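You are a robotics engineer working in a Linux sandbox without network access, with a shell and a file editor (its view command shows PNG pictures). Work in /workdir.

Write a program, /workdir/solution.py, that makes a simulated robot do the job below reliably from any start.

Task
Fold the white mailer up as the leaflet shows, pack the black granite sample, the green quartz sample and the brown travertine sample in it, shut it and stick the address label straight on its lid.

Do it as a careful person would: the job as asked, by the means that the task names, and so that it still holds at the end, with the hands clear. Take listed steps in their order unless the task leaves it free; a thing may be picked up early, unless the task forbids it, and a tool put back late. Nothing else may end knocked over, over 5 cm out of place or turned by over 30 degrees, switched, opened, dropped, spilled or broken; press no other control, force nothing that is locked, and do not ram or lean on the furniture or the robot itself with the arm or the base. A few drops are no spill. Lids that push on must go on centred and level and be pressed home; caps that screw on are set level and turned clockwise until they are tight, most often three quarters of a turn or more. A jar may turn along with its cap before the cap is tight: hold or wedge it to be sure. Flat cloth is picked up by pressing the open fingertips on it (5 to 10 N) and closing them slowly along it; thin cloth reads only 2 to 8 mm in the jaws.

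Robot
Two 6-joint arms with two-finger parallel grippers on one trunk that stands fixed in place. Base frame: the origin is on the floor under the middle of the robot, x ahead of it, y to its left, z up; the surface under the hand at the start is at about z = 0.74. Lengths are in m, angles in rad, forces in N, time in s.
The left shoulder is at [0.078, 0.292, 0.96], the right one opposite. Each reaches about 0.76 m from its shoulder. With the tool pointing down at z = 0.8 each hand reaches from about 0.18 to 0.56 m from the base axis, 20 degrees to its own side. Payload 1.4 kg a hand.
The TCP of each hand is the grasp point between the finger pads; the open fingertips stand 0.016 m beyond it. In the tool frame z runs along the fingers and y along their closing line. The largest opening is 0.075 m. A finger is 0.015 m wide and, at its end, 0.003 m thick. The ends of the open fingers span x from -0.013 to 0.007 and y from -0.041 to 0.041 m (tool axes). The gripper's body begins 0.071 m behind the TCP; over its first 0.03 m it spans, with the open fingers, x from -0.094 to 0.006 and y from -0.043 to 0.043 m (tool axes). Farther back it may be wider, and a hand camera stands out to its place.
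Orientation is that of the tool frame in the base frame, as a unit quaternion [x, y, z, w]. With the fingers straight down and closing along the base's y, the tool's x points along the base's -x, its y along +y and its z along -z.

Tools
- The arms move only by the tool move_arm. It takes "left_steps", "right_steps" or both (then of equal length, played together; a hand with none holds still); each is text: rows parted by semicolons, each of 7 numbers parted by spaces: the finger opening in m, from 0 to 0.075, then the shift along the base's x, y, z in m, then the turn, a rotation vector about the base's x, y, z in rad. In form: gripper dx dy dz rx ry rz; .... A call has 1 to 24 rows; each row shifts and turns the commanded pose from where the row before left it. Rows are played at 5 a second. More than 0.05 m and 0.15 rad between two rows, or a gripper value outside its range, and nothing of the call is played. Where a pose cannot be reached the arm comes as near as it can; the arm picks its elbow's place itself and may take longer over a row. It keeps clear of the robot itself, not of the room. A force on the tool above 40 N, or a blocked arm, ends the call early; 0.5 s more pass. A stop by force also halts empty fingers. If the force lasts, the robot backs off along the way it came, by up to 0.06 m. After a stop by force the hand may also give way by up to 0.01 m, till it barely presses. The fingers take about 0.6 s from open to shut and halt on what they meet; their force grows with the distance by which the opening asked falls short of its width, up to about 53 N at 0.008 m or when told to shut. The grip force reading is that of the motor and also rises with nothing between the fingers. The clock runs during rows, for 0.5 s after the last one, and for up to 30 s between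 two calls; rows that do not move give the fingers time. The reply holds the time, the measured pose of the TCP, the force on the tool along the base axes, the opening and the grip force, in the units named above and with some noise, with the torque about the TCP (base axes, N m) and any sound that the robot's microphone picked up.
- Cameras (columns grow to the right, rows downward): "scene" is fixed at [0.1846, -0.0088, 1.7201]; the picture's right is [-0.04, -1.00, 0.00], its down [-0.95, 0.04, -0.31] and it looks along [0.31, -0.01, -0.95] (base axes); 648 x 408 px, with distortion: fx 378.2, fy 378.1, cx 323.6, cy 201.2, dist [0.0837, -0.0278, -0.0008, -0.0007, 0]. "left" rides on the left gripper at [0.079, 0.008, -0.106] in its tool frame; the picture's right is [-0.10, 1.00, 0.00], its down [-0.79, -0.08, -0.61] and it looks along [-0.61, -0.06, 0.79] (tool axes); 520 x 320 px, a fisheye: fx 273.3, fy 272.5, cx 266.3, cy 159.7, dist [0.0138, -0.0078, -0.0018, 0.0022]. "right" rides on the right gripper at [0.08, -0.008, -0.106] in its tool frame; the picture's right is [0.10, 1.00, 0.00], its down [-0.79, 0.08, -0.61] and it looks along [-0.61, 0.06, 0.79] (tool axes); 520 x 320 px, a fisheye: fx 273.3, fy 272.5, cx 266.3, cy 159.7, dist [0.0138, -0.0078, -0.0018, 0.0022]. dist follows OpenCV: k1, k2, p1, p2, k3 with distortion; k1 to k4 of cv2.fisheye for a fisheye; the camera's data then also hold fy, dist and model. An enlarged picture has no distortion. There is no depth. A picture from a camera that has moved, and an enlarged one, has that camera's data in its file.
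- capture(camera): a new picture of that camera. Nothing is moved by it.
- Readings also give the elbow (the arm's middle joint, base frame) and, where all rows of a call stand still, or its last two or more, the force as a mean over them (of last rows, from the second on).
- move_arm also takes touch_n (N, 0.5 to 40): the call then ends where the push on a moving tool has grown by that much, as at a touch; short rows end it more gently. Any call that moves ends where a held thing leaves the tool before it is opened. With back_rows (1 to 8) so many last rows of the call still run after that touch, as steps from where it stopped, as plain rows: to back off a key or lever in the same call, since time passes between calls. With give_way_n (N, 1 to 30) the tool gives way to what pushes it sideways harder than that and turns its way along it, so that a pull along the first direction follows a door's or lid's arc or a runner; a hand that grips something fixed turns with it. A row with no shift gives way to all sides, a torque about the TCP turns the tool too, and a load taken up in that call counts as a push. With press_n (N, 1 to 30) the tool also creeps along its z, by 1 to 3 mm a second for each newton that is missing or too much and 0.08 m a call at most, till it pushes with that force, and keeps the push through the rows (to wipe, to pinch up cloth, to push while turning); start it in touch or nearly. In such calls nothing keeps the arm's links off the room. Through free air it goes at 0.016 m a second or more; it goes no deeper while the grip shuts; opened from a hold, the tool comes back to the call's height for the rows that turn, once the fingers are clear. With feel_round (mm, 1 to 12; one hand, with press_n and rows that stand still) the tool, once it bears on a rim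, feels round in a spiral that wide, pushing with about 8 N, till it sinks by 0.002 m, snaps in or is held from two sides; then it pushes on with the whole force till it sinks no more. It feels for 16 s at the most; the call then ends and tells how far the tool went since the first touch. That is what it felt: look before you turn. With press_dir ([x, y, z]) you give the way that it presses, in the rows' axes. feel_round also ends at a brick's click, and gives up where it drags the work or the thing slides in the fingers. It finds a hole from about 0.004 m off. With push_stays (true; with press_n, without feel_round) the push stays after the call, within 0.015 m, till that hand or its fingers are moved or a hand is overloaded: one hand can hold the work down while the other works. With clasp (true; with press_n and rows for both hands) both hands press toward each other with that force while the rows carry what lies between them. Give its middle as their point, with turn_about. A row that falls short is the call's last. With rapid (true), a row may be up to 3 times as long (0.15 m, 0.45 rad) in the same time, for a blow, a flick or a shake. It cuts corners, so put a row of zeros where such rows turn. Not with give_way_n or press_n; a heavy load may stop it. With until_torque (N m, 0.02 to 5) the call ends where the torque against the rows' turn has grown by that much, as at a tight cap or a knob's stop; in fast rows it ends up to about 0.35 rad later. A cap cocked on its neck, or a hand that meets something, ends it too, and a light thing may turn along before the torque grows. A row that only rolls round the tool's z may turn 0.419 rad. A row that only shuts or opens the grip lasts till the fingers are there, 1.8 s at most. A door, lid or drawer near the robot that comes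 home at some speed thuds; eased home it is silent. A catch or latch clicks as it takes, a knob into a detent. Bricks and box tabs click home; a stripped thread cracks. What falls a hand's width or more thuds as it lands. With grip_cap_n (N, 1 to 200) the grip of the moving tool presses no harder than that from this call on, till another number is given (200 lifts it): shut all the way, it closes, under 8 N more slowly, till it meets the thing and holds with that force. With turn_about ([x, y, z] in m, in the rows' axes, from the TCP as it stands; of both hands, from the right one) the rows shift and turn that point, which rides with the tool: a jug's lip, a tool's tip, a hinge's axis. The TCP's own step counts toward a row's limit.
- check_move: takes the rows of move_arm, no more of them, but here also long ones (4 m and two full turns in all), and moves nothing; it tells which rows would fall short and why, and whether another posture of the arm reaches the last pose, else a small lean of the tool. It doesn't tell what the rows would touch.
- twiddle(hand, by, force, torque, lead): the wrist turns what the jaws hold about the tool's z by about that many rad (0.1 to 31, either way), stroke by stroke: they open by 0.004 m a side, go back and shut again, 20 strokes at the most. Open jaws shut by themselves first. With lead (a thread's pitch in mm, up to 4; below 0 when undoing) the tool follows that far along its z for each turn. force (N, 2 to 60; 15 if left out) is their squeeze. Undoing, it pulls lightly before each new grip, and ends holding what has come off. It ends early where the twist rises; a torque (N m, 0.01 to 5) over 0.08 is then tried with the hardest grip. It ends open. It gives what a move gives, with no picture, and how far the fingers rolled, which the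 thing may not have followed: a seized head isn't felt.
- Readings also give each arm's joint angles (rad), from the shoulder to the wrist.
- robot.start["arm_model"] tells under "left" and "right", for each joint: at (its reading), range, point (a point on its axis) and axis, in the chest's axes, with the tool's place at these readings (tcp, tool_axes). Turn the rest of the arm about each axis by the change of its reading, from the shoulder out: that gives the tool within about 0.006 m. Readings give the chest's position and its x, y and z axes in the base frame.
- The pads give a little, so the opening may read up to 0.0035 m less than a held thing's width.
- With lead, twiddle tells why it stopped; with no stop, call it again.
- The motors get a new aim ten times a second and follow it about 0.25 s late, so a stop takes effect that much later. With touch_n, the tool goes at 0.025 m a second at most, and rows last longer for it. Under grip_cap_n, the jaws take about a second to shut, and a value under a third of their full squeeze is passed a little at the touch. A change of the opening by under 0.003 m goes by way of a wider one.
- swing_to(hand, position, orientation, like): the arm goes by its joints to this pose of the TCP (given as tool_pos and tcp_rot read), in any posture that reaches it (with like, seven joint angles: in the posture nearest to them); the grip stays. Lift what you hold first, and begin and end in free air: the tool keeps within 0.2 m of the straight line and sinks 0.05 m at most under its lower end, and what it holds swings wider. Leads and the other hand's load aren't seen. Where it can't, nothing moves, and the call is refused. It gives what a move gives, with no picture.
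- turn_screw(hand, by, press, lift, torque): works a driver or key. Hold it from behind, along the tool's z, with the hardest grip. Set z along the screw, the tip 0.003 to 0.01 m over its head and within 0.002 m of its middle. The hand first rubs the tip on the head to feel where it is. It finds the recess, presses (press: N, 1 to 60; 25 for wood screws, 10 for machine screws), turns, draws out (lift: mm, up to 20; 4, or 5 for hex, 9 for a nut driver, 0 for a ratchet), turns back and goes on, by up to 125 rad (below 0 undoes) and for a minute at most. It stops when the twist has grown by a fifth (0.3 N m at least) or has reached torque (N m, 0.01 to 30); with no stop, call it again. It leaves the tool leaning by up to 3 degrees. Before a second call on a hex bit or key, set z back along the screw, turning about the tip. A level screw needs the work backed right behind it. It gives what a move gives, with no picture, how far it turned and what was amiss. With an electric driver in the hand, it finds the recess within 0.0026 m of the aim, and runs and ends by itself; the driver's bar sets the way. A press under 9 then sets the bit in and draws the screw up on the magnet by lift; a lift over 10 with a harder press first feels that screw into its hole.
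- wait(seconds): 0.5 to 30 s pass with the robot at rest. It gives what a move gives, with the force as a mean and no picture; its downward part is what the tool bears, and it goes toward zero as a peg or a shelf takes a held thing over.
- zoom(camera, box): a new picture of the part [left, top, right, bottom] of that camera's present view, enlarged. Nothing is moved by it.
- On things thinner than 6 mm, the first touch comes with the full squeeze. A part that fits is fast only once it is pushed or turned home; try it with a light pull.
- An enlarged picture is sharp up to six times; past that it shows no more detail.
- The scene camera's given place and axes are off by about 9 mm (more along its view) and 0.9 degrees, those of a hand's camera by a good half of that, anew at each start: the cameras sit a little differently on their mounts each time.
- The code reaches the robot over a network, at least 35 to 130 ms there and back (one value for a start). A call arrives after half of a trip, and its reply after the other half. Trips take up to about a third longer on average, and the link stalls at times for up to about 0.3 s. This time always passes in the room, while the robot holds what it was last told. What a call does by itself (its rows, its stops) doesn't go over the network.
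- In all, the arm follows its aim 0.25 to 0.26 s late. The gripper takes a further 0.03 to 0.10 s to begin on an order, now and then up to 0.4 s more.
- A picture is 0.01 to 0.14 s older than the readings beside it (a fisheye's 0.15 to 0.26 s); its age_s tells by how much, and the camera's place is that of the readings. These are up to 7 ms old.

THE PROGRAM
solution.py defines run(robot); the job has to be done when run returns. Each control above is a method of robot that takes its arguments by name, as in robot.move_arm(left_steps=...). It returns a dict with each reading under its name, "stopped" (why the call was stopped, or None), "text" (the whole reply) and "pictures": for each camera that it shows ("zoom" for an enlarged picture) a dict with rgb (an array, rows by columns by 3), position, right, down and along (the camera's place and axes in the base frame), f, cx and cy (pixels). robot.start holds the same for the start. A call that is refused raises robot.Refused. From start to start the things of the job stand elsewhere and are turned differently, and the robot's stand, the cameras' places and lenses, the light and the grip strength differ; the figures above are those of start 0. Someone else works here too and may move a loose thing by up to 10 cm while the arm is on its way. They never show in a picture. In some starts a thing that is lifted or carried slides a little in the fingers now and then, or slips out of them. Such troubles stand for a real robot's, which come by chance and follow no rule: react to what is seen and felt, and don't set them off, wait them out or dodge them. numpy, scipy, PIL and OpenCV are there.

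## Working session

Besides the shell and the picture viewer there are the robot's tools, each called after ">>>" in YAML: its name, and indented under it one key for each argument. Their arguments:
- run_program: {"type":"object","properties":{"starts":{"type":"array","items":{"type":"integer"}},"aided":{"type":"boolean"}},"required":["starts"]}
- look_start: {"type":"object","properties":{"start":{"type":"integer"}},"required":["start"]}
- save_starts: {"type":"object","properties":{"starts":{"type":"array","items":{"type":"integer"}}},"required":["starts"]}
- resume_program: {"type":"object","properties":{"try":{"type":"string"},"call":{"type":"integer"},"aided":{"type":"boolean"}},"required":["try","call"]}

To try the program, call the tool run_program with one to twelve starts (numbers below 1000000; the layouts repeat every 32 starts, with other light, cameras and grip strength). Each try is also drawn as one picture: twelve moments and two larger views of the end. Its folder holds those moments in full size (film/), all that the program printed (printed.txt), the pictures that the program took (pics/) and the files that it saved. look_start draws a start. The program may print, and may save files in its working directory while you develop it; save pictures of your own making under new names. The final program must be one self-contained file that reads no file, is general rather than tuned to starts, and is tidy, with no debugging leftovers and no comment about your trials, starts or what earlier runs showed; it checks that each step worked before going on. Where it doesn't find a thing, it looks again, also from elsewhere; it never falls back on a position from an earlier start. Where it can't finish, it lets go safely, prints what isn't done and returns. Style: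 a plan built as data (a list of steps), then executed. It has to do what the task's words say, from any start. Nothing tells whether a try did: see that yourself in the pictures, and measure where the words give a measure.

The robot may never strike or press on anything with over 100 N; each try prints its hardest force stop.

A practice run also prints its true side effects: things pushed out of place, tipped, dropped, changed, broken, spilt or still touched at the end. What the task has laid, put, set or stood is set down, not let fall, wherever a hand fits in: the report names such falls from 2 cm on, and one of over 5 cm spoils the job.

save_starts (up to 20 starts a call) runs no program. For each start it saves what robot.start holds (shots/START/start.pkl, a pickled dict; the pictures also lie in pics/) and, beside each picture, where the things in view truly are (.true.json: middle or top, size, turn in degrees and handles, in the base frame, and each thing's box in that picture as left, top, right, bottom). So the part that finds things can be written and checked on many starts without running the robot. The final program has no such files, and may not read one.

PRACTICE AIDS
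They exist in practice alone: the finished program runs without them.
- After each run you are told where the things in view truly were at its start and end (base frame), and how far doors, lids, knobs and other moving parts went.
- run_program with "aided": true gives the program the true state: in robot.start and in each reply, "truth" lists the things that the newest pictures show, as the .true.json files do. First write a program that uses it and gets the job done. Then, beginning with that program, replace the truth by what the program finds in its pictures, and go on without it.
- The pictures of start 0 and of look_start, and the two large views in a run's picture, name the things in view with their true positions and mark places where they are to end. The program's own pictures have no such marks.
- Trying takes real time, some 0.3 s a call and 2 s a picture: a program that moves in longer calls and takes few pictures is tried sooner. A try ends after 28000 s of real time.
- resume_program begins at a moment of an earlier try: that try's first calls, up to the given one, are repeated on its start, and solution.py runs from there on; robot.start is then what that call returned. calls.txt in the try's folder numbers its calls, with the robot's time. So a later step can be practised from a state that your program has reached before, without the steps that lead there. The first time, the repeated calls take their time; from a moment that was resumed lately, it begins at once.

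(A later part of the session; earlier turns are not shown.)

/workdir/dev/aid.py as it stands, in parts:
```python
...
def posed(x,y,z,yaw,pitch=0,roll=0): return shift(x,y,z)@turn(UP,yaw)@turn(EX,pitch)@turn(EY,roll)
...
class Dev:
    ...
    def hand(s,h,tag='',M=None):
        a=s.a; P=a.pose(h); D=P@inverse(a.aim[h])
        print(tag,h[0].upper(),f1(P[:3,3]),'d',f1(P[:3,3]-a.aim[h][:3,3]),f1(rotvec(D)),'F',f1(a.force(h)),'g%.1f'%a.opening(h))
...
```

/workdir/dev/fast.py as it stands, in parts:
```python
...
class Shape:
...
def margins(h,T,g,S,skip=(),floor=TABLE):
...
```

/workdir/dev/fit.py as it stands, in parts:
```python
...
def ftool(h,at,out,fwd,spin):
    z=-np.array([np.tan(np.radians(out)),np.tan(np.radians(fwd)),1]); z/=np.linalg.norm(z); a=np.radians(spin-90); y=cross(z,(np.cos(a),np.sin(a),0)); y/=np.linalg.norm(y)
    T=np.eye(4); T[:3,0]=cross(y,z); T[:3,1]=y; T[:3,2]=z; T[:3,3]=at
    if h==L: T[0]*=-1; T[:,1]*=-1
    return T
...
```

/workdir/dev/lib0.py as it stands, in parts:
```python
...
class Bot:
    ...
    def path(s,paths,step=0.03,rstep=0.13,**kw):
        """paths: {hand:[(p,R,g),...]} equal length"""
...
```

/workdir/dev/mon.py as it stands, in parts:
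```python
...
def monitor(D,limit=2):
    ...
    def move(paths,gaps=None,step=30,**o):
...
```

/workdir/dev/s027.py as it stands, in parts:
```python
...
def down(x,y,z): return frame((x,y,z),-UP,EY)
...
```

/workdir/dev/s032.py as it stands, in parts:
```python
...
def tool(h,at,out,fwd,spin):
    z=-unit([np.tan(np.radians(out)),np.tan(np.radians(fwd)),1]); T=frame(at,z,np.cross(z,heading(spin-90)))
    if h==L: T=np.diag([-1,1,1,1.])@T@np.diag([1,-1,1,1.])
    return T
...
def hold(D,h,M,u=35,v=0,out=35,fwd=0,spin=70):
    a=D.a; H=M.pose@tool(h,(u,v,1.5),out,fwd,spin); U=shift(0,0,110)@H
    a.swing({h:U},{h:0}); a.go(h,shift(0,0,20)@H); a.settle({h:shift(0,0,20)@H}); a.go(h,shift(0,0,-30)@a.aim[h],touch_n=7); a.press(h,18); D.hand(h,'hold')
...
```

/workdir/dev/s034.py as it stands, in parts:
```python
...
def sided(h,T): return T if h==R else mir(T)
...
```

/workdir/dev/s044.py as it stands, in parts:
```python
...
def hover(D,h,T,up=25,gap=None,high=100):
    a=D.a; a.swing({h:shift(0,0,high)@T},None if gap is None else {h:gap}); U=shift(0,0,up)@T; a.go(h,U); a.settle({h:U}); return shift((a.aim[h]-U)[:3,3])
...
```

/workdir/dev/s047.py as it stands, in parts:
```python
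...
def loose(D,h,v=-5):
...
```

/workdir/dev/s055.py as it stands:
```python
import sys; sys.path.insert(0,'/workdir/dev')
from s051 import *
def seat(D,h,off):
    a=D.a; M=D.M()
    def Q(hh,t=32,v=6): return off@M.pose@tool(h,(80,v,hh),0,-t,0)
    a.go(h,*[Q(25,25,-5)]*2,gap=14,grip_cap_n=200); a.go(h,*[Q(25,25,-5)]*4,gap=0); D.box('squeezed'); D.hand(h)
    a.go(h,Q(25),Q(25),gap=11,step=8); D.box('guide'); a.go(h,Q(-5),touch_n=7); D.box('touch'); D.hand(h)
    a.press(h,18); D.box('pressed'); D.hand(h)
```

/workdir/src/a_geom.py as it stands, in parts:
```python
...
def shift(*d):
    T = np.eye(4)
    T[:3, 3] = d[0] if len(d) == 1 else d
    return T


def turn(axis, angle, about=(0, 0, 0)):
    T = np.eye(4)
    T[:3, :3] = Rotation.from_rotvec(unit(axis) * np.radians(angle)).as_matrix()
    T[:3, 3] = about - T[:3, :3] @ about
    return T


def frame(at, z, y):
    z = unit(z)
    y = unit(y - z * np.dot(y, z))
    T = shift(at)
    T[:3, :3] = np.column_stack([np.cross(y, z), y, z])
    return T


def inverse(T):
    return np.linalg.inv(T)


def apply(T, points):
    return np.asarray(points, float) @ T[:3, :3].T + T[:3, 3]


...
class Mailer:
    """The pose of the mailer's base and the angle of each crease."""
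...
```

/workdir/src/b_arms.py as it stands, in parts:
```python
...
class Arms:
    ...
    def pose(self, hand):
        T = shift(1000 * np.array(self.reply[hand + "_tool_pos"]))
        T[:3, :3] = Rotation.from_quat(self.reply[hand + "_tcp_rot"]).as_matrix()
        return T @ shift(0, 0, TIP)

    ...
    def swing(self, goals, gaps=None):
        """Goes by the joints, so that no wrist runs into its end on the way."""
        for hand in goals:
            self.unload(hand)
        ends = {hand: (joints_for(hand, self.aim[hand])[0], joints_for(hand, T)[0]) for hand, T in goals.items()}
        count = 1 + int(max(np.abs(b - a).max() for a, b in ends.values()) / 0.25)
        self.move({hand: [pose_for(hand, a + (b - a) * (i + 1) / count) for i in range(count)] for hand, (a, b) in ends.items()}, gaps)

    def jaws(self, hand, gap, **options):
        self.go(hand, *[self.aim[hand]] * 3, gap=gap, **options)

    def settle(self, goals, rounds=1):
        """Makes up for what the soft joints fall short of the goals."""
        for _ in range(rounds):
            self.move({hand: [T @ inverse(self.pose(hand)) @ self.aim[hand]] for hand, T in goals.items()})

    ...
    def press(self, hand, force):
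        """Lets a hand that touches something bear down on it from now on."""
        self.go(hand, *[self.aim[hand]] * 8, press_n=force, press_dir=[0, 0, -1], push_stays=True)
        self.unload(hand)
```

View /workdir/start0/pics/000_scene.png

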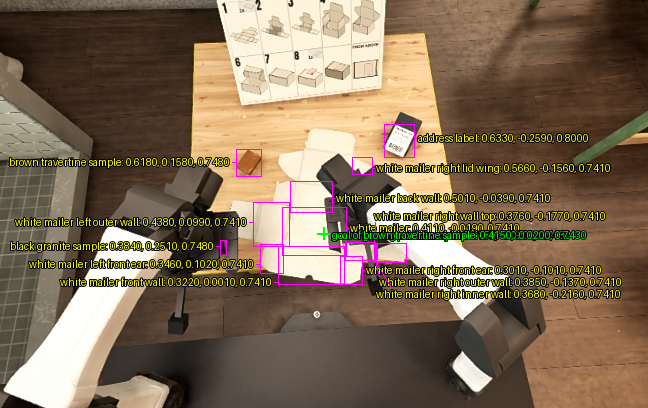

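```bash
cd /workdir; ls runs/055_start12 runs/055_start12/film; cat runs/055_start12/log.txt; ls pics | head -30; cat runs/054_start12/log.txt
```

```text
runs/055_start12:
calls.txt
film
film.png
log.txt
pics
printed.txt
solution.py

runs/055_start12/film:
00_361s.png
01_382s.png
02_382s.png
03_402s.png
04_402s.png
05_415s.png
06_415s.png
07_438s.png
08_438s.png
09_443s.png
10_443s.png
11_443s.png
      ! run:7 R body -3 RT R fing -3 RBE
      ! run:7 R body -3 RT R fing -3 RBE
      ! run:7 L body 0 LFE
   L off t=378 (405 -66 742) (-91 0 0) e1 back=89 front=88 LBE=74 LFE=67 LW=-1 RBE=90? RFE=90 RI=92 RO=90 RT=89
z0 -8.152535047385982 [-0.6587 -0.016  -0.9521]
   lift t=389 (408 -66 744) (-92 0 2) e1 back=89 front=88 LBE=74? LFE=67 LI=6 LO=4 LT=6 LW=-1? lid=-1? RBE=90? RFE=90 RI=91 RO=90 RT=89
   walk t=397 (410 -68 745) (-94 1 2) e0 back=89 front=88 LBE=74? LFE=67 LI=6 LO=8 LT=7 LW=-1? lid=-1? RBE=90? RFE=90 RI=91 RO=90 RT=89
   phi 30 t=398 (410 -67 745) (-93 0 2) e1 back=89 front=87 LBE=74? LFE=67 LI=12 LO=14 LT=14 LW=-1 lid=-1? RBE=90? RFE=90 RI=91 RO=90 RT=89
   phi 45 t=400 (410 -67 745) (-93 0 2) e1 back=89 front=87 LBE=74? LFE=67 LI=13 LO=15 LT=39 LW=-1 lid=-1? RBE=90? RFE=90 RI=91 RO=90 RT=89
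   phi 60 t=401 (410 -67 745) (-93 0 2) e1 back=89 front=87 LBE=74 LFE=68 LI=11 LO=15? LT=64 LW=-1 lid=-1? RBE=90? RFE=90 RI=91 RO=90 RT=89
   phi 75 t=402 (410 -67 745) (-93 0 2) e1 back=89 front=87 LBE=74 LFE=68 LI=11? LO=15? LT=64? LW=-1 lid=-1 RBE=90? RFE=90 RI=91 RO=90 RT=90
      ! raise_side:15 L body -9 flap
   phi 90 t=403 (415 -71 747) (-97 0 4) e1 back=89 front=87 LBE=74 LFE=68 LI=11? LO=15? LT=64? LW=-1 RBE=90? RFE=90 RI=90 RO=90 RT=90
      ! raise_side:15 L body -10 flap L fing -0 lid L other 2 
   phi 102 t=405 (422 -77 750) (-102 -0 6) e1 back=89 front=87 LBE=74 LFE=68 LI=11? LO=15? LT=64? LW=-1 lid=-6 RBE=90? RFE=90 RI=88 RO=90 RT=92
      ! raise_side:16 L fing 1 flap
   raised t=415 (411 -67 746) (-93 1 3) e1 back=89 front=87 LBE=74? LFE=68? LI=-1 LO=15? LT=29 LW=-1 lid=-1 RBE=90? RFE=90 RI=90 RO=90 RT=91
   outside t=420 (411 -66 746) (-92 1 3) e1 back=89 front=87 LBE=74? LFE=68? LI=-1 LT=29 LW=-1? lid=-1? RBE=90? RFE=90 RI=90 RO=90 RT=91
 L (418 162 824) d (-0 -0 2) (-0 0 -0) F (1 -1 -0) g75.1
   (125, 122, 25) t=422 (411 -66 746) (-92 1 3) e0 back=89 front=87 LBE=74? LFE=68 LI=-1 LT=29 LW=-1 lid=-1? RBE=90? RFE=90 RI=90 RO=90 RT=91
   (88, 132, 20) t=424 (411 -66 746) (-92 1 3) e1 back=89 front=87 LBE=74 LFE=68 LI=-1? LT=29? LW=-1 lid=-1? RBE=90? RFE=90 RI=90 RO=90 RT=91
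   (55, 125, 20) t=425 (411 -66 746) (-92 1 3) e1 back=89 front=87 LBE=74 LFE=68 LI=-1? LT=29? LW=-1 lid=-1 RBE=90? RFE=90 RI=90 RO=90 RT=91
   (33, 106, 20) t=426 (411 -66 746) (-92 1 3) e1 back=89 front=87 LBE=74 LFE=68 LI=-1? LT=29? LW=-1 lid=-1 RBE=90? RFE=90 RI=90 RO=90 RT=91
      ! loose:8 L body 1 LW L fing -1 LFE
   (22, 80, 20) t=427 (411 -66 746) (-92 1 2) e1 back=89 front=87 LBE=74 LFE=68 LI=-1? LT=29? LW=-2 lid=-1? RBE=90? RFE=90 RI=90 RO=90 RT=91
      ! loose:11 L fing 0 LFE
   th 200 t=429 (411 -66 746) (-92 1 2) e1 back=89 front=87 LBE=74 LFE=68 LI=-1? LT=29? LW=-2 lid=-1? RBE=90? RFE=90 RI=90 RO=90 RT=91
      ! loose:11 L fing -4 LFE
   th 220 t=430 (411 -65 746) (-92 1 3) e1 back=89 front=87 LBE=74 LFE=72 LI=-1? LT=29? LW=-2 lid=-1? RBE=90? RFE=90 RI=90 RO=90 RT=91
      ! loose:11 L fing -4 LFE
   th 235 t=432 (411 -65 746) (-92 1 3) e0 back=89 front=87 LBE=75 LFE=75 LI=-1? LT=29 LW=-2? lid=-1? RBE=90? RFE=90 RI=90 RO=90 RT=91
      ! loose:11 L fing -5 LBE
   th 248 t=433 (411 -65 746) (-92 1 3) e1 back=89 front=87 LBE=78 LFE=78 LI=-1? LT=29 LW=-2? lid=-1? RBE=90? RFE=90 RI=90 RO=90 RT=91
      ! loose:11 L fing -5 LBE
   th 254 t=434 (411 -65 746) (-92 1 2) e1 back=89 front=87 LBE=81 LFE=80 LI=-1? LT=29 LW=-2? lid=-1? RBE=90? RFE=90 RI=90 RO=90 RT=91
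 L (410 7 773) d (-0 1 2) (0 0 -0) F (1 0 1) g23.5
      ! seat:6 L fing -1 LFE
      ! seat:6 L fing -3 LFE
   squeezed t=437 (412 -65 746) (-92 1 3) e1 back=88 front=87 LBE=89 LFE=89 LI=-1? LT=29 LW=-2? lid=-1? RBE=90? RFE=90 RI=90 RO=90 RT=91
 L (411 11 774) d (0 -3 1) (-1 0 -0) F (2 -2 1) g1.9
   guide t=438 (412 -65 747) (-92 1 3) e1 back=88 front=87 LBE=78 LFE=78 LI=-1? LT=29 LW=-2? lid=-1? RBE=90? RFE=90 RI=90 RO=90 RT=91
      ! seat:7 L body -8 LFE L fing -5 LFE
   touch t=440 (412 -65 746) (-92 2 2) e1 back=88 front=87 LBE=79 LFE=78 LI=-1? LT=29 LW=-2? lid=-1? RBE=90? RFE=90 RI=90 RO=90 RT=91
 L (421 14 759) d (0 0 0) (0 0 0) F (1 -2 2) g11.1
      ! seat:8 L body -4 LFE L fing -5 LBE
   pressed t=442 (413 -66 742) (-93 0 0) e1 back=88 front=87 LBE=78 LFE=82 LI=-1? LT=29 LW=-2? lid=-1? RBE=90? RFE=89 RI=91 RO=90 RT=90
 L (424 16 751) d (0 0 0) (-0 0 0) F (-3 4 16) g11.3
   guide t=366 (403 -65 742) (-90 0 0) e1 back=89 front=90 LBE=90 LFE=89 LO=1 LW=-1 RBE=90? RFE=90 RI=100 RO=90 RT=79
 R (405 -142 762) d (-4 1 -4) (1 1 1) F (-0 3 -1) g11.6
   touch t=367 (403 -65 742) (-90 0 0) e1 back=89 front=90 LBE=90 LFE=89 LO=1 LW=-1 RBE=90? RFE=90 RI=99 RO=90 RT=81 heard: click, click
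 R (406 -142 760) d (0 0 0) (0 0 -0) F (0 1 0) g11.1
['heard: click, click', "stopped in row 1 (right hand): the force on the tool changed by as much as was asked; the commanded pose now lies on the row's line, as far along as the tool got"]
   press 10 t=369 (403 -64 742) (-90 0 0) e1 back=89 front=90 LBE=90 LFE=89 LO=1 LW=-1 RBE=90? RFE=90 RI=96 RO=90 RT=84
 R (407 -141 755) d (0 0 0) (-0 -0 0) F (-2 -1 10) g11.1
[]
   press 18 t=371 (403 -64 742) (-90 0 0) e1 back=89 front=90 LBE=90 LFE=89 LO=1 LW=-1 RBE=90? RFE=90 RI=93 RO=90 RT=88
 R (407 -141 753) d (0 0 0) (0 0 0) F (-6 -2 25) g11.1
[]
   press 28 t=373 (403 -64 742) (-90 0 0) e1 back=89 front=90 LBE=90 LFE=89 LO=1 LW=-1 RBE=90? RFE=90 RI=93 RO=90 RT=88
 R (407 -141 753) d (0 0 0) (-0 -0 -0) F (-7 -3 27) g11.1
[]
   open t=375 (404 -64 742) (-90 0 0) e1 back=89 front=90 LBE=90 LFE=89 LO=1 LW=-1 RBE=90? RFE=90 RI=92 RO=90 RT=88
   done t=376 (404 -64 742) (-89 0 0) e1 back=89 front=90 LBE=90 LFE=89 LO=1 LW=-1? RBE=90? RFE=90 RI=92 RO=90 RT=88
   L off t=379 (398 -60 742) (-92 0 0) e1 back=89 front=90? LBE=74 LFE=73 LW=-1 lid=-1 RBE=90? RFE=90 RI=92 RO=90 RT=88
    t=379 (398 -60 742) (-92 0 0) e1 back=89 front=90? LBE=74 LFE=73 LW=-1 lid=-1 RBE=90? RFE=90 RI=92 RO=90 RT=88
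```

```bash
cd /workdir
cat > dev/s056.py <<'E'
import sys; sys.path.insert(0,'/workdir/dev')
from s055 import *
def saloon(D,h,peak=160,wait=6):
    a=D.a; M=D.M()
    def P(al,r=40):
        b=np.radians(al-90); return M.pose@tool(h,(80-r*np.sin(b)+7*np.cos(b),0,42),25,0,-90), min(75,2*(54-r*np.cos(b)-6*np.sin(b)))
    S,g=P(50); off=hover(D,h,S,45,28,90); a.go(h,off@S); D.box('at ears')
    for al in ((70,90,105),(120,135),(150,),(peak,)):
        T,G=zip(*[P(x) for x in al]); a.go(h,*[off@t for t in T],gap=[max(28,g) for g in G],step=8); D.box('saloon %s'%(al,)); D.hand(h)
    D.r.wait(seconds=wait)
    T,G=zip(*[P(x) for x in (150,135,120,105,90,70)]); a.go(h,*[off@t for t in T],gap=[max(28,g) for g in G],step=8); a.go(h,shift(0,0,60)@a.aim[h]); D.box('ears rest')
def raise_side(D,h,top=102):
    a=D.a; M=D.M(); g=60
    def P(s,hh,lean,skew,yaw,cx=-6):
        return M.pose@sided(h,mir(shift(-237.3+s,0,hh-1.5)@turn(EY,-lean)@turn(UP,-yaw)@turn(EX,skew)@frame((0,0,0),-UP,-EX)@shift(-cx,-g/2,0)))
    a.swing({h:P(-14,110,12,-4,10)},{h:g}); a.go(h,P(-14,15,12,-4,10)); a.settle({h:P(-14,15,12,-4,10)}); o=(a.aim[h]-P(-14,15,12,-4,10))[:3,3]; a.go(h,shift(0,0,-30)@a.aim[h],touch_n=6)
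    z0=(a.pose(h)-P(-14,0,12,-4,10))[2,3]; S=shift(o[0],o[1],z0); print('z0',z0,o)
    a.go(h,*[S@P(*x) for x in [(20,-1,12,-4,10),(23,30,12,-4,10)]],step=6); D.box('lift')
    a.go(h,*[S@P(*x) for x in [(23,30,12,30,10),(23,30,12,30,-10),(23,30,25,0,-10,6),(23,30,45,0,0,6),(35,35,50,0,0,6)]],step=14); D.box('walk')
    def Q(phi,lean,r=118): return M.pose@sided(h,tool(R,(83+r*np.cos(np.radians(phi))+3,0,r*np.sin(np.radians(phi))),lean,-min(25,phi/3),0)@shift(0,g/2,0))
    for phi,lean in ((30,50),(45,45),(60,40),(75,30),(90,20),(102,10)):
        if phi<=top: a.go(h,Q(phi,lean),step=15); D.box('phi %d'%phi)
    D.r.wait(seconds=4); a.go(h,Q(80,25),Q(60,40),Q(45,45),step=15); a.go(h,a.aim[h]@shift(0,0,-60)); D.box('raised')
E
cat > solution.py <<'E'
import sys; sys.path.insert(0,'/workdir/dev')
from s056 import *
@guarded
def run(D):
    a=D.a; D.T.M=M=Mailer(posed(398,-60,741.5,-92),{'front':90,'back':89,'right front ear':90,'right back ear':90,'left front ear':73,'left back ear':74,'right outer':90,'right top':88,'right inner':92}); a.gap[L]=36; a.gap[R]=30; monitor(D)
    a.go(L,shift(0,100,0)@a.aim[L])
    hold(D,R,D.M(),38,10,8,-22,15); D.box('held')
    D.skip={L:('left back ear','left front ear'),R:()}
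    saloon(D,L)
    D.skip[L]=('left inner','left top','left outer','left back ear','left front ear'); raise_side(D,L,90); D.r.capture(camera='scene')
    off=loose(D,L); seat(D,L,off); D.r.capture(camera='scene')
E
sed -n 190,200p runs/054_start12/calls.txt | cut -c1-150
```

```text
190 366.8 s move_arm
191 369.0 s move_arm
192 371.2 s move_arm
193 373.4 s move_arm
194 374.8 s move_arm
195 376.2 s move_arm
196 376.3 s capture
197 377.7 s move_arm
198 379.1 s move_arm
199 379.2 s capture
```

>>> resume_program:
  try: "054_start12"
  call: 199
  aided: true

```text
start 12: the program ran to its end; ended at 397 s after 11 calls; force stops 0; side effects: sample box is still touched; sample box right inner is still touched; picture: runs/056_start12/film.png
truly, at the start (base frame, m): white mailer middle [0.388, -0.075, 0.741], turned -77.0 degrees; black granite sample middle [0.343, 0.238, 0.748], turned 100.0 degrees; white mailer inside top [0.392, -0.074, 0.743], turned -77.0 degrees; green quartz sample middle [0.49, 0.26, 0.748], turned -29.0 degrees; brown travertine sample middle [0.6, 0.201, 0.748], turned 55.0 degrees; address label middle [0.621, -0.328, 0.8], turned -96.0 degrees; white mailer front wall middle [0.299, -0.095, 0.741], turned to -0.0 degrees (shut 90.0, open 0.0); white mailer left inner wall middle [0.342, 0.122, 0.741], turned to 0.0 degrees (shut 90.0, open 0.0); white mailer left wall top middle [0.351, 0.083, 0.741], turned to 0.0 degrees (shut 90.0, open 0.0); white mailer right front ear middle [0.323, -0.197, 0.741], turned to -0.0 degrees (shut 90.0, open 0.0); white mailer left front ear middle [0.277, 0.006, 0.741], turned to -0.0 degrees (shut 90.0, open 0.0); white mailer left outer wall middle [0.361, 0.043, 0.741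], turned to -0.0 degrees (shut 90.0, open 0.0); white mailer right outer wall middle [0.415, -0.193, 0.741], turned to -0.0 degrees (shut 90.0, open 0.0); white mailer left back ear middle [0.452, 0.047, 0.741], turned to 0.0 degrees (shut 90.0, open 0.0); white mailer back wall middle [0.477, -0.054, 0.741], turned to -0.0 degrees (shut 90.0, open 0.0); white mailer right wall top middle [0.424, -0.233, 0.741], turned to 0.0 degrees (shut 90.0, open 0.0)
truly, at the end (base frame, m): white mailer middle [0.409, -0.057, 0.741], turned -85.0 degrees; black granite sample middle [0.343, 0.238, 0.748], turned 100.0 degrees; white mailer inside top [0.413, -0.057, 0.743], turned -85.0 degrees; green quartz sample middle [0.49, 0.26, 0.748], turned -29.0 degrees; brown travertine sample middle [0.6, 0.201, 0.748], turned 55.0 degrees; address label middle [0.621, -0.328, 0.8], turned -96.0 degrees; white mailer right inner wall middle [0.416, -0.133, 0.78], turned to 91.9 degrees (shut 90.0, open 0.0); white mailer right front ear middle [0.387, -0.14, 0.777], turned to 89.5 degrees (shut 90.0, open 0.0); white mailer left back ear middle [0.433, 0.032, 0.778], turned to 73.4 degrees (shut 90.0, open 0.0); white mailer right outer wall middle [0.417, -0.141, 0.779], turned to 89.6 degrees (shut 90.0, open 0.0); white mailer left front ear middle [0.371, 0.027, 0.777], turned to 72.7 degrees (shut 90.0, open 0.0); white mailer left outer wall middle [0.398, 0.063, 0.741], turned to -0.0 degrees (shut 90.0, open 0.0); white mailer front wall middle [0.356, -0.062, 0.779], turned to 90.6 degrees (shut 90.0, open 0.0); white mailer right wall top middle [0.417, -0.137, 0.817], turned to 87.6 degrees (shut 90.0, open 0.0); white mailer left wall top middle [0.395, 0.104, 0.742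], turned to 0.3 degrees (shut 90.0, open 0.0); white mailer back wall middle [0.464, -0.052, 0.779], turned to 88.5 degrees (shut 90.0, open 0.0)
truly, parts that move: white mailer front wall turns from 90 (shut) to 0 (open) degrees: -0 at the start, -0 to 90.6 on the way, 90.6 at the end; white mailer left inner wall turns from 90 (shut) to 0 (open) degrees: 0 at the start, 0 to 0.5 on the way, 0.4 at the end; white mailer left wall top turns from 90 (shut) to 0 (open) degrees: 0 at the start, 0 to 0.4 on the way, 0.3 at the end; white mailer right front ear turns from 90 (shut) to 0 (open) degrees: -0 at the start, -0 to 89.5 on the way, 89.5 at the end; white mailer left front ear turns from 90 (shut) to 0 (open) degrees: -0 at the start, -0 to 88.7 on the way, 72.7 at the end; white mailer left outer wall turns from 90 (shut) to 0 (open) degrees: -0 at the start, -0 to 8.4 on the way, -0 at the end; white mailer right outer wall turns from 90 (shut) to 0 (open) degrees: -0 at the start, -0 to 89.8 on the way, 89.6 at the end; white mailer left back ear turns from 90 (shut) to 0 (open) degrees: 0 at the start, 0 to 89.9 on the way, 73.4 at the end
```

```bash
cd /workdir; R=$(ls -d runs/* | tail -1); cat $R/log.txt
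```

```text
      ! hold:12 R body -6 flap R fing -0 flap
      ! hold:12 R body -2 lid R fing -1 flap
      ! hold:12 R body 0 RW R fing -1 lid
      ! hold:12 R body -10 RI R fing 1 lid
      ! hold:12 R body -5 RO R fing -1 lid
hold R (407 -98 746) d (0 0 0) (0 -0 0) F (-4 -1 18) g0.0
   held t=388 (409 -57 742) (-85 0 0) e1 back=89 flap=1? front=91 LBE=73 LFE=73 LW=-1 lid=-2? RBE=90? RFE=90 RI=92? RO=90 RT=88
      ! hover:4 L joint -1 
      ! hover:4 L joint -1 
      ! hover:4 L joint -2 
      ! saloon:7 L joint -2 
   at ears t=395 (409 -57 742) (-85 0 0) e1 back=89 flap=1? front=91 LBE=73 LFE=73 LW=-1 lid=-2? RBE=90? RFE=90 RI=92? RO=90 RT=88
      ! saloon:9 L joint -6 
TROUBLE a pose is out of reach
left_joint angles: [0.398, 0.583, 0.0, 2.007, 0.337, 1.194, 2.051]
left hand out of reach, approached as far as the arm can: row 3 (row 3: joint 6 at its end (1 is at the shoulder); short by 0.006 m and 0.0 rad)
right_joint angles: [0.538, 0.586, 0.0, 2.025, 0.136, 1.663, 0.293]
 L (401 44 784) d (0 0 0) (-0 0 0) F (-1 1 1) g28.1
 R (407 -98 745) d (0 0 -0) (0 -0 0) F (-4 -3 19) g0.0
   end t=396 (409 -57 742) (-85 0 0) e1 back=88 flap=1? front=91 LBE=73 LFE=73 LW=-1 lid=-2? RBE=90? RFE=90 RI=92? RO=90 RT=88
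  File "solution.py", line 9, in run
    saloon(D,L)
    ~~~~~~^^^^^
  File "/workdir/dev/s056.py", line 9, in saloon
    T,G=zip(*[P(x) for x in al]); a.go(h,*[off@t for t in T],gap=[max(28,g) for g in G],step=8); D.box('saloon %s'%(al,)); D.hand(h)
                                  ~~~~^^^^^^^^^^^^^^^^^^^^^^^^^^^^^^^^^^^^^^^^^^^^^^^^^^^^^^^^^
```

```bash
cd /workdir; cat > /tmp/f1.py <<'E'
import sys; sys.path.insert(0,'/workdir/dev')
from fit import *
B=posed(400,-60,741.5,-90)
A={'front':90,'back':89,'right front ear':90,'right back ear':90,'left front ear':73,'left back ear':74,'right outer':90,'right top':88,'right inner':92}
S=Shape(B,A)
# holder with right side closed
def f(x,show=False):
    u,v,o,fw,sp=x; res=[]
    for dz in (0,30,70,110):
        m,b=margins(R,B@shift(0,0,dz)@ftool(R,(u,v,1.5),o,fw,sp),0,S,('base',)); res.append(m)
    P=apply(inverse(B),np.vstack([b[1],b[2]])); left=P[:,0].min()
    if show: print([{k:round(v) for k,v in m.items()} for m in res],left)
    w=np.array([[m['joint'],m['body'],m['fing']*1.5,m['chest']] for m in res])
    return np.log(np.exp(-w/5).sum())*5-0.15*min(left,0)+0.2*max(0,u-45)
for x0 in ((30,0,10,-20,0),(20,0,20,-10,-60),(20,0,30,-10,80)):
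    v,x=cma(f,x0,(10,10,10,10,20),40,16); print(round(v,1),np.round(x)); f(x,True)
for sp in (-90,90):
  for out in (10,25,40,50):
    for fw in (0,-10,-20):
        r=[]
        for al in (50,90,160):
            b=np.radians(al-90); T=B@ftool(L,(80-40*np.sin(b)+7*np.cos(b),0,42),out,fw,sp); m,_=margins(L,T,max(28,min(75,2*(54-40*np.cos(b)-6*np.sin(b)))),Shape(B,{**A,'left front ear':al,'left back ear':al}),('left front ear','left back ear')); r.append([m[k] for k in('joint','floor','body','fing')])
        print(sp,out,fw,np.round(np.min(r,0)))
E
python /tmp/f1.py
```

```text
3.3 [ 27.  -1.   0. -31.   0.]
[{'joint': 53, 'floor': 54, 'chest': 72, 'body': 3, 'fing': 10}, {'joint': 55, 'floor': 84, 'chest': 72, 'body': 10, 'fing': 10}, {'joint': 57, 'floor': 124, 'chest': 72, 'body': 11, 'fing': 9}, {'joint': 62, 'floor': 164, 'chest': 72, 'body': 12, 'fing': 11}] -17.77500130782534
-22.8 [  88. -157.   36.   19.  -59.]
[{'joint': 40, 'floor': -5, 'chest': 45, 'body': 45, 'fing': 50}, {'joint': 40, 'floor': 25, 'chest': 50, 'body': 45, 'fing': 59}, {'joint': 41, 'floor': 65, 'chest': 53, 'body': 44, 'fing': 62}, {'joint': 40, 'floor': 105, 'chest': 53, 'body': 67, 'fing': 72}] 82.45966882626954
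3.0 [ 2.  3. 51. -8. 88.]
[{'joint': 36, 'floor': -1, 'chest': 146, 'body': 0, 'fing': 14}, {'joint': 36, 'floor': 29, 'chest': 146, 'body': 5, 'fing': 12}, {'joint': 36, 'floor': 69, 'chest': 146, 'body': 13, 'fing': 24}, {'joint': 36, 'floor': 109, 'chest': 154, 'body': 13, 'fing': 24}] -5.1546397190409365
-90 10 0 [-8. 96.  3. -5.]
-90 10 -10 [-9. 88. 19. -5.]
-90 10 -20 [-10.  79.  16.  -7.]
-90 25 0 [-5. 67.  9. -5.]
-90 25 -10 [-5. 60. 18. -3.]
-90 25 -20 [-5. 53. 11. -5.]
-90 40 0 [-4. 37.  9. -5.]
-90 40 -10 [-4. 30. 15. -5.]
-90 40 -20 [-2. 25. 10. -4.]
-90 50 0 [-6. 16.  9. -5.]
-90 50 -10 [-4. 10.  6. -3.]
-90 50 -20 [-2.  6.  3. -4.]
90 10 0 [ 29. 111.  -9.  -1.]
90 10 -10 [ 45. 103.  20.  -3.]
90 10 -20 [59. 92. 18. -5.]
90 25 0 [ 51. 104.  -8.  -5.]
90 25 -10 [62. 96. 18. -3.]
90 25 -20 [52. 86. 11. -5.]
90 40 0 [45. 70.  9. -5.]
90 40 -10 [50. 69. 14. -5.]
90 40 -20 [44. 71. 10. -5.]
90 50 0 [35. 43. 10. -4.]
90 50 -10 [39. 43. 16. -5.]
90 50 -20 [40. 46. 11. -5.]
```

```bash
cd /workdir; sed -i 's/0,42),25,0,-90)/0,42),42,-10,90)/' dev/s056.py
cat > solution.py <<'E'
import sys; sys.path.insert(0,'/workdir/dev')
from s056 import *
@guarded
def run(D):
    a=D.a; D.T.M=M=Mailer(posed(403,-64,741.5,-90),{'front':90,'back':89,'right front ear':90,'right back ear':90,'left front ear':90,'left back ear':90,'right outer':90,'right top':88,'right inner':92}); a.gap[L]=0; a.gap[R]=11; monitor(D)
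    D.skip={L:('left back ear','left front ear'),R:('right inner','right top','right outer')}
    a.jaws(R,0); a.press(R,22); a.jaws(L,36); a.go(L,a.aim[L]@shift(0,0,-30),shift(0,0,80)@a.aim[L]@shift(0,0,-40)); D.box('L off'); a.go(L,shift(0,100,0)@a.aim[L]); D.hand(R)
    saloon(D,L); D.hand(R)
    D.skip[L]=('left inner','left top','left outer','left back ear','left front ear'); raise_side(D,L,90); D.r.capture(camera='scene'); D.hand(R)
    off=loose(D,L); seat(D,L,off); D.r.capture(camera='scene'); D.hand(R)
E
```

```text
(no output)
```

>>> resume_program:
  try: "054_start12"
  call: 192
  aided: true

```text
start 12: the program ran to its end; ended at 457 s after 49 calls; force stops 1, the hardest at 44 N; side effects: sample box left front ear is still touched; sample box right side is still touched; sample box right inner is still touched; sample box left roll is still touched; sample box left inner is still touched; sample box right roll is still touched; picture: runs/057_start12/film.png
truly, at the start (base frame, m): white mailer middle [0.388, -0.075, 0.741], turned -77.0 degrees; black granite sample middle [0.343, 0.238, 0.748], turned 100.0 degrees; white mailer inside top [0.392, -0.074, 0.743], turned -77.0 degrees; green quartz sample middle [0.49, 0.26, 0.748], turned -29.0 degrees; brown travertine sample middle [0.6, 0.201, 0.748], turned 55.0 degrees; address label middle [0.621, -0.328, 0.8], turned -96.0 degrees; white mailer front wall middle [0.299, -0.095, 0.741], turned to -0.0 degrees (shut 90.0, open 0.0); white mailer left inner wall middle [0.342, 0.122, 0.741], turned to 0.0 degrees (shut 90.0, open 0.0); white mailer left wall top middle [0.351, 0.083, 0.741], turned to 0.0 degrees (shut 90.0, open 0.0); white mailer right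 front ear middle [0.323, -0.197, 0.741], turned to -0.0 degrees (shut 90.0, open 0.0); white mailer left front ear middle [0.277, 0.006, 0.741], turned to -0.0 degrees (shut 90.0, open 0.0); white mailer left outer wall middle [0.361, 0.043, 0.741], turned to -0.0 degrees (shut 90.0, open 0.0); white mailer right outer wall middle [0.415, -0.193, 0.741], turned to -0.0 degrees (shut 90.0, open 0.0); white mailer left back ear middle [0.452, 0.047, 0.741], turned to 0.0 degrees (shut 90.0, open 0.0); white mailer back wall middle [0.477, -0.054, 0.741], turned to -0.0 degrees (shut 90.0, open 0.0); white mailer right wall top middle [0.424, -0.233, 0.741], turned to 0.0 degrees (shut 90.0, open 0.0)
truly, at the end (base frame, m): white mailer middle [0.414, -0.068, 0.742], turned -94.0 degrees; black granite sample middle [0.343, 0.238, 0.748], turned 100.0 degrees; white mailer inside top [0.418, -0.068, 0.744], turned -94.0 degrees; green quartz sample middle [0.49, 0.26, 0.748], turned -29.0 degrees; brown travertine sample middle [0.6, 0.201, 0.748], turned 55.0 degrees; address label middle [0.621, -0.328, 0.8], turned -96.0 degrees; white mailer right outer wall middle [0.407, -0.151, 0.78], turned to 89.6 degrees (shut 90.0, open 0.0); white mailer right inner wall middle [0.408, -0.144, 0.781], turned to 91.8 degrees (shut 90.0, open 0.0); white mailer left inner wall middle [0.419, 0.042, 0.812], turned to -44.4 degrees (shut 90.0, open 0.0); white mailer right front ear middle [0.373, -0.145, 0.781], turned to 89.4 degrees (shut 90.0, open 0.0); white mailer left wall top middle [0.422, 0.072, 0.787], turned to 144.9 degrees (shut 90.0, open 0.0); white mailer left outer wall middle [0.421, 0.046, 0.765], turned to 36.5 degrees (shut 90.0, open 0.0); white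 mailer left front ear middle [0.383, 0.021, 0.78], turned to 75.0 degrees (shut 90.0, open 0.0); white mailer right wall top middle [0.407, -0.148, 0.818], turned to 88.6 degrees (shut 90.0, open 0.0); white mailer left back ear middle [0.449, 0.013, 0.78], turned to 83.5 degrees (shut 90.0, open 0.0); white mailer front wall middle [0.354, -0.064, 0.778], turned to 82.9 degrees (shut 90.0, open 0.0)
truly, parts that move: white mailer front wall turns from 90 (shut) to 0 (open) degrees: -0 at the start, -0 to 90 on the way, 82.9 at the end; white mailer left inner wall turns from 90 (shut) to 0 (open) degrees: 0 at the start, -46.2 to 8.8 on the way, -44.4 at the end; white mailer left wall top turns from 90 (shut) to 0 (open) degrees: 0 at the start, 0 to 147.2 on the way, 144.9 at the end; white mailer right front ear turns from 90 (shut) to 0 (open) degrees: -0 at the start, -0 to 89.6 on the way, 89.4 at the end; white mailer left front ear turns from 90 (shut) to 0 (open) degrees: -0 at the start, -0 to 162.1 on the way, 75 at the end; white mailer left outer wall turns from 90 (shut) to 0 (open) degrees: -0 at the start, -1.6 to 81.5 on the way, 36.5 at the end; white mailer right outer wall turns from 90 (shut) to 0 (open) degrees: -0 at the start, -0 to 90 on the way, 89.6 at the end; white mailer left back ear turns from 90 (shut) to 0 (open) degrees: 0 at the start, 0 to 149.3 on the way, 83.5 at the end
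```

```bash
cd /workdir; R=$(ls -d runs/* | tail -1); sed 's/ RBE=9.?* RFE=[0-9]*?* RI=9.?* RO=9.?* RT=[0-9]*?*//; s/ LW=-.?*//; s/ lid=-.?*//' $R/log.txt
```

```text
      ! run:7 R body -3 RT R fing -3 RBE
      ! run:7 R body -3 RT R fing -3 RBE
      ! run:7 L body 0 LFE
   L off t=378 (405 -65 742) (-91 0 0) e1 back=89 front=88 LBE=74 LFE=67
 R (407 -142 753) d (-0 -0 0) (0 0 -1) F (-2 -1 20) g8.6
   at ears t=385 (407 -66 744) (-92 0 1) e1 back=89 front=88 LBE=74 LFE=67
   saloon (70, 90, 105) t=387 (407 -66 744) (-92 0 2) e1 back=89 front=88 LBE=91 LFE=91
 L (407 14 781) d (1 3 -0) (0 0 0) F (-1 2 0) g28.1
   saloon (120, 135) t=389 (408 -66 745) (-92 0 2) e1 back=89 front=88 LBE=117 LFE=133
 L (407 -3 780) d (1 5 -2) (1 0 0) F (-2 3 1) g43.2
      ! saloon:9 L fing -5 front
   saloon (150,) t=390 (408 -66 744) (-92 1 2) e0 back=89 front=87 LBE=138 LFE=153
 L (409 -12 781) d (3 4 -1) (1 -0 0) F (-0 4 2) g57.8
      ! saloon:9 L fing -8 front
   saloon (160,) t=391 (408 -66 744) (-92 1 2) e1 back=89 front=86 LBE=149 LFE=162
 L (409 -15 781) d (3 5 -0) (1 -0 1) F (-1 4 2) g68.6
      ! saloon:11 L fing -3 front
   ears rest t=402 (409 -66 745) (-92 1 2) e0 back=89 front=85 LBE=88 LFE=96
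 R (408 -143 753) d (1 -0 -0) (1 -0 -1) F (-4 -3 27) g8.6
z0 -11.742407349521386 [ 0.7365  2.237  -3.1703]
   lift t=413 (410 -66 746) (-92 1 2) e1 back=89 front=85 LBE=88 LFE=96 LI=4 LO=2 LT=5
   walk t=421 (413 -67 746) (-94 1 2) e1 back=89 front=85 LBE=88 LFE=96 LI=5 LO=9 LT=5
   phi 30 t=422 (411 -66 746) (-93 1 2) e1 back=89 front=85 LBE=88 LFE=96? LI=8 LO=21 LT=9
   phi 45 t=423 (411 -66 746) (-93 1 2) e1 back=89 front=85 LBE=88 LFE=96 LI=7 LO=34 LT=8
   phi 60 t=424 (411 -66 746) (-93 1 2) e0 back=89 front=85 LBE=88 LFE=96 LI=6 LO=49 LT=7
   phi 75 t=426 (411 -66 746) (-93 1 2) e1 back=89 front=85 LBE=88 LFE=96 LI=5 LO=65 LT=6
   phi 90 t=427 (412 -66 746) (-93 1 2) e1 back=89 front=85 LBE=88? LFE=96 LI=5 LO=81 LT=6
   raised t=436 (412 -66 746) (-92 1 2) e1 back=89 front=85 LBE=88? LFE=96? LI=1 LO=43 LT=1
 R (411 -142 754) d (3 1 0) (1 -1 -2) F (-3 -3 24) g8.4
   outside t=440 (412 -65 746) (-92 1 2) e1 back=89 front=85 LBE=88? LFE=96? LO=34
 L (417 164 821) d (-0 -1 1) (-0 0 -0) F (-2 -0 0) g75.1
   (125, 122, 25) t=442 (412 -65 746) (-92 1 2) e0 back=89 front=85 LBE=88? LFE=96? LO=40
   (88, 132, 20) t=444 (413 -65 746) (-93 1 2) e1 back=89 front=85 LBE=88? LFE=96 LI=1 LO=53 LT=1
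   (55, 125, 20) t=445 (412 -65 746) (-92 1 3) e0 back=89? front=85 LBE=88 LFE=96 LI=2 LO=63 LT=2
   (33, 106, 20) t=446 (413 -65 745) (-93 1 2) e0 back=89? front=85 LBE=88 LFE=96 LI=1 LO=70 LT=2
      ! loose:8 L body -1 LI L fing 2 flap
   (22, 80, 20) t=447 (413 -66 742) (-93 0 0) e0 back=89? front=85 LBE=88 LFE=96 LI=9 LO=44 LT=32
   th 200 t=449 (413 -66 742) (-93 0 0) e0 back=89? front=85 LBE=88 LFE=96 LI=6 LO=36 LT=50
   th 220 t=450 (414 -67 742) (-93 0 0) e0 back=89? front=85 LBE=85 LFE=79 LI=1 LO=34 LT=67
   th 235 t=452 (414 -67 742) (-93 0 0) e1 back=89? front=84 LBE=84 LFE=77 LI=-10 LO=37 LT=117
   th 248 t=452 (414 -67 742) (-93 0 0) e0 back=89? front=84 LBE=84 LFE=77 LI=-14 LO=37 LT=120
   th 254 t=453 (414 -67 742) (-93 0 0) e0 back=89? front=84 LBE=84 LFE=77 LI=-14 LO=36 LT=121
 L (412 39 786) d (1 31 15) (9 -1 -1) F (-4 3 25) g47.8
      ! seat:6 L body -5 LI
      ! seat:6 L body -6 LI
   squeezed t=456 (414 -68 742) (-93 0 0) e0 back=89? front=83 LBE=84 LFE=75 LI=-46 LO=36 LT=147
 L (413 42 780) d (-2 28 16) (8 -1 -1) F (-7 4 31) g45.1
      ! seat:7 L body -7 LI
TROUBLE stopped in row 4 (left hand): the force on the tool passed its limit at 44 N (the readings are from after the stop); the commanded pose is now the measured one
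left_joint angles: [0.742, 0.644, 0.0, 1.728, 0.45, 1.981, 0.567]
right_joint angles: [0.492, 0.464, 0.0, 2.255, -0.091, 1.831, 0.414]
 L (415 43 787) d (0 0 0) (-0 -0 0) F (-5 0 12) g44.8
 R (412 -145 756) d (5 -3 2) (-0 -1 -3) F (1 2 6) g8.6
   end t=457 (414 -68 742) (-94 0 0) e1 back=89? front=83 LBE=84 LFE=75 LI=-44 LO=36 LT=145
  File "solution.py", line 10, in run
    off=loose(D,L); seat(D,L,off); D.r.capture(camera='scene'); D.hand(R)
                    ~~~~^^^^^^^^^
  File "/workdir/dev/s055.py", line 7, in seat
    a.go(h,Q(25),Q(25),gap=11,step=8); D.box('guide'); a.go(h,Q(-5),touch_n=7); D.box('touch'); D.hand(h)
    ~~~~^^^^^^^^^^^^^^^^^^^^^^^^^^^^^
```

```bash
cd /workdir
cat >> dev/s056.py <<'E'
def loose(D,h,v=-5):
    a=D.a; M=D.M()
    def Q(u,hh,lean,g=75,o=0): return M.pose@sided(h,tool(R,(u,v,hh),lean,-25,0)@shift(0,-g/2-o,0))
    S=Q(200,85,30,75,30); a.swing({h:S@shift(0,0,-70)},{h:75}); a.go(h,S); a.settle({h:S}); off=shift((a.aim[h]-S)[:3,3]); a.go(h,off@Q(200,85,30)); D.box('outside'); D.hand(h)
    for x in ((125,122,25),(88,132,20),(55,125,20),(33,106,20),(22,80,20)):
        a.go(h,off@Q(*x),step=12); D.box(str(x))
    for th,lean,g in ((200,12,75),(220,5,58),(235,0,44),(248,0,32),(254,0,24)):
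        u,hh=80+57*np.cos(np.radians(th))-2,79+57*np.sin(np.radians(th))
        a.go(h,off@Q(u,hh,lean,g),gap=g,step=8,grip_cap_n=25); D.box('th %d'%th)
    D.hand(h); return off
E
cat > lg.sh <<'E'
#!/bin/bash
# prints the newest log, leaving out the angles named as arguments
R=$(ls -d /workdir/runs/* | tail -1); P='s/ e[01] / /'
for k in "$@"; do P="$P; s/ $k=-\?[0-9]*?\?//"; done
sed "$P" $R/log.txt | cut -c1-220; echo $R; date
E
chmod +x lg.sh
cat > solution.py <<'E'
import sys; sys.path.insert(0,'/workdir/dev')
from s056 import *
@guarded
def run(D):
    a=D.a; D.T.M=M=Mailer(posed(412,-66,746,-92,1,2),{'front':85,'back':89,'right front ear':90,'right back ear':90,'left front ear':96,'left back ear':88,'right outer':90,'right top':88,'right inner':92,'left outer':43}); a.gap[L]=60; a.gap[R]=0; monitor(D)
    D.skip={L:('left inner','left top','left outer','left back ear','left front ear'),R:('right inner','right top','right outer')}
    off=loose(D,L); seat(D,L,off); D.r.capture(camera='scene'); D.hand(R)
    a.jaws(L,30); a.jaws(R,30); a.move({h:[shift(0,0,60)@a.aim[h]@shift(0,0,-50)] for h in SIDE}); a.swing({L:down(300,300,950),R:down(300,-330,950)}); D.box('free'); D.r.capture(camera='scene')
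E
grep -n "43[0-9]\.\|44[0]\." runs/057_start12/calls.txt
```

```text
221:221 431.9 s wait
222:222 434.5 s move_arm
223:223 435.5 s move_arm
224:224 435.6 s capture
225:225 437.0 s move_arm
226:226 438.2 s move_arm
227:227 439.0 s move_arm
228:228 440.1 s move_arm
```

>>> resume_program:
  try: "057_start12"
  call: 224
  aided: true

```text
start 12: the program ran to its end; ended at 469 s after 25 calls; force stops 0; side effects: none; picture: runs/058_start12/film.png
truly, at the start (base frame, m): white mailer middle [0.388, -0.075, 0.741], turned -77.0 degrees; black granite sample middle [0.343, 0.238, 0.748], turned 100.0 degrees; white mailer inside top [0.392, -0.074, 0.743], turned -77.0 degrees; green quartz sample middle [0.49, 0.26, 0.748], turned -29.0 degrees; brown travertine sample middle [0.6, 0.201, 0.748], turned 55.0 degrees; address label middle [0.621, -0.328, 0.8], turned -96.0 degrees; white mailer front wall middle [0.299, -0.095, 0.741], turned to -0.0 degrees (shut 90.0, open 0.0); white mailer left inner wall middle [0.342, 0.122, 0.741], turned to 0.0 degrees (shut 90.0, open 0.0); white mailer left wall top middle [0.351, 0.083, 0.741], turned to 0.0 degrees (shut 90.0, open 0.0); white mailer right front ear middle [0.323, -0.197, 0.741], turned to -0.0 degrees (shut 90.0, open 0.0); white mailer left front ear middle [0.277, 0.006, 0.741], turned to -0.0 degrees (shut 90.0, open 0.0); white mailer left outer wall middle [0.361, 0.043, 0.741], turned to -0.0 degrees (shut 90.0, open 0.0); white mailer right outer wall middle [0.415, -0.193, 0.741], turned to -0.0 degrees (shut 90.0, open 0.0); white mailer left back ear middle [0.452, 0.047, 0.741], turned to 0.0 degrees (shut 90.0, open 0.0); white mailer back wall middle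 [0.477, -0.054, 0.741], turned to -0.0 degrees (shut 90.0, open 0.0); white mailer right wall top middle [0.424, -0.233, 0.741], turned to 0.0 degrees (shut 90.0, open 0.0)
truly, at the end (base frame, m): white mailer middle [0.415, -0.064, 0.741], turned -93.0 degrees; black granite sample middle [0.343, 0.238, 0.748], turned 100.0 degrees; white mailer inside top [0.419, -0.064, 0.743], turned -93.0 degrees; green quartz sample middle [0.49, 0.26, 0.748], turned -29.0 degrees; brown travertine sample middle [0.6, 0.201, 0.748], turned 55.0 degrees; address label middle [0.621, -0.328, 0.8], turned -96.0 degrees; white mailer right lid wing middle [0.469, -0.167, 0.868], turned to -0.5 degrees (shut 90.0, open 0.0); white mailer right wall top middle [0.41, -0.144, 0.817], turned to 88.2 degrees (shut 90.0, open 0.0); white mailer right front ear middle [0.377, -0.142, 0.779], turned to 89.4 degrees (shut 90.0, open 0.0); white mailer right outer wall middle [0.41, -0.147, 0.779], turned to 89.6 degrees (shut 90.0, open 0.0); white mailer tuck flap middle [0.478, -0.067, 0.955], turned to 0.9 degrees (shut 90.0, open 0.0); white mailer lid middle [0.474, -0.067, 0.869], turned to -0.8 degrees (shut 90.0, open 0.0); white mailer front wall middle [0.358, -0.06, 0.779], turned to 85.2 degrees (shut 90.0, open 0.0); white mailer left lid wing middle [0.48, 0.033, 0.868], turned to -1.3 degrees (shut 90.0, open 0.0); white mailer left wall top middle [0.419, 0.017, 0.816], turned to 92.9 degrees (shut 90.0, open 0.0); white mailer left front ear middle [0.386, 0.018, 0.779], turned to 89.5 degrees (shut 90.0, open 0.0)
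truly, parts that move: white mailer front wall turns from 90 (shut) to 0 (open) degrees: -0 at the start, -0 to 90 on the way, 85.2 at the end; white mailer left inner wall turns from 90 (shut) to 0 (open) degrees: 0 at the start, 0 to 106.9 on the way, 86.5 at the end; white mailer left wall top turns from 90 (shut) to 0 (open) degrees: 0 at the start, 0 to 96.2 on the way, 92.9 at the end; white mailer right front ear turns from 90 (shut) to 0 (open) degrees: -0 at the start, -0 to 89.6 on the way, 89.4 at the end; white mailer left front ear turns from 90 (shut) to 0 (open) degrees: -0 at the start, -0 to 162.1 on the way, 89.5 at the end; white mailer left outer wall turns from 90 (shut) to 0 (open) degrees: -0 at the start, -1.6 to 90.3 on the way, 89.6 at the end; white mailer right outer wall turns from 90 (shut) to 0 (open) degrees: -0 at the start, -0 to 90 on the way, 89.6 at the end; white mailer left back ear turns from 90 (shut) to 0 (open) degrees: 0 at the start, 0 to 149.3 on the way, 89.5 at the end
```

```bash
cd /workdir; ./lg.sh RBE RFE RI RO RT LW lid
```

```text
   outside t=440 (412 -65 746) (-92 1 3) back=89 front=85 LBE=88? LFE=96? LI=1 LO=43 LT=1
 L (416 164 820) d (-1 -0 1) (-0 0 -0) F (1 -0 -2) g75.1
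   (125, 122, 25) t=442 (412 -65 746) (-92 1 2) back=89 front=85 LBE=88? LFE=96? LI=3 LO=69 LT=3
   (88, 132, 20) t=444 (412 -65 746) (-92 1 3) back=89 front=85 LBE=88? LFE=96 LI=3 LO=84 LT=4
   (55, 125, 20) t=445 (412 -65 746) (-92 1 3) back=89? front=85 LBE=90 LFE=96 LI=13 LO=90 LT=17
   (33, 106, 20) t=446 (412 -65 746) (-92 1 3) back=89? front=85 LBE=90 LFE=96 LI=14 LO=90 LT=50
      ! loose:29 L fing 2 flap
   (22, 80, 20) t=447 (413 -65 746) (-93 1 2) back=89? front=85 LBE=90 LFE=96 LI=11 LO=90 LT=82
   th 200 t=449 (413 -65 746) (-93 1 2) back=89? front=85 LBE=90 LFE=96 LI=15 LO=90 LT=95
   th 220 t=450 (413 -65 746) (-92 1 2) back=89 front=85 LBE=89 LFE=91 LI=32 LO=89 LT=96
   th 235 t=451 (413 -65 746) (-92 1 2) back=89 front=85 LBE=89 LFE=90 LI=47 LO=89 LT=96
   th 248 t=452 (413 -65 746) (-92 1 2) back=89 front=85 LBE=89 LFE=90 LI=60 LO=89 LT=96
   th 254 t=454 (413 -65 746) (-92 1 2) back=89 front=85 LBE=89 LFE=90 LI=68 LO=89 LT=96
 L (413 3 775) d (2 -6 4) (-1 -0 0) F (0 1 3) g25.1
   squeezed t=456 (414 -65 746) (-93 2 2) back=88 front=85 LBE=90 LFE=90 LI=107 LO=90 LT=73
 L (415 11 776) d (3 -5 4) (-1 -1 -0) F (-1 1 2) g8.6
   guide t=458 (414 -64 746) (-93 2 2) back=88 front=85 LBE=90 LFE=90 LI=99 LO=90 LT=80 heard: click, click
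      ! seat:7 L body -13 LO
   touch t=459 (414 -64 746) (-93 2 2) back=88 front=85 LBE=90 LFE=90 LI=99 LO=90 LT=81
 L (422 12 763) d (0 0 0) (-0 -0 -0) F (1 -2 1) g11.6
      ! seat:8 L body -1 LFE
   pressed t=462 (415 -65 742) (-93 0 0) back=88 front=85 LBE=90 LFE=90 LI=88 LO=90 LT=92
 L (424 13 754) d (0 0 0) (0 -0 0) F (-4 3 19) g12.4
 R (414 -142 755) d (3 -1 1) (-1 -1 -1) F (-2 4 24) g8.9
      ! run:8 L body -4 LT
      ! run:8 R body -4 RT
   free t=469 (415 -64 742) (-93 0 0) back=88? flap=1 front=85 LBE=90? LFE=90 LI=86? LO=90 LT=93
/workdir/runs/058_start12
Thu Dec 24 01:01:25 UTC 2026
```

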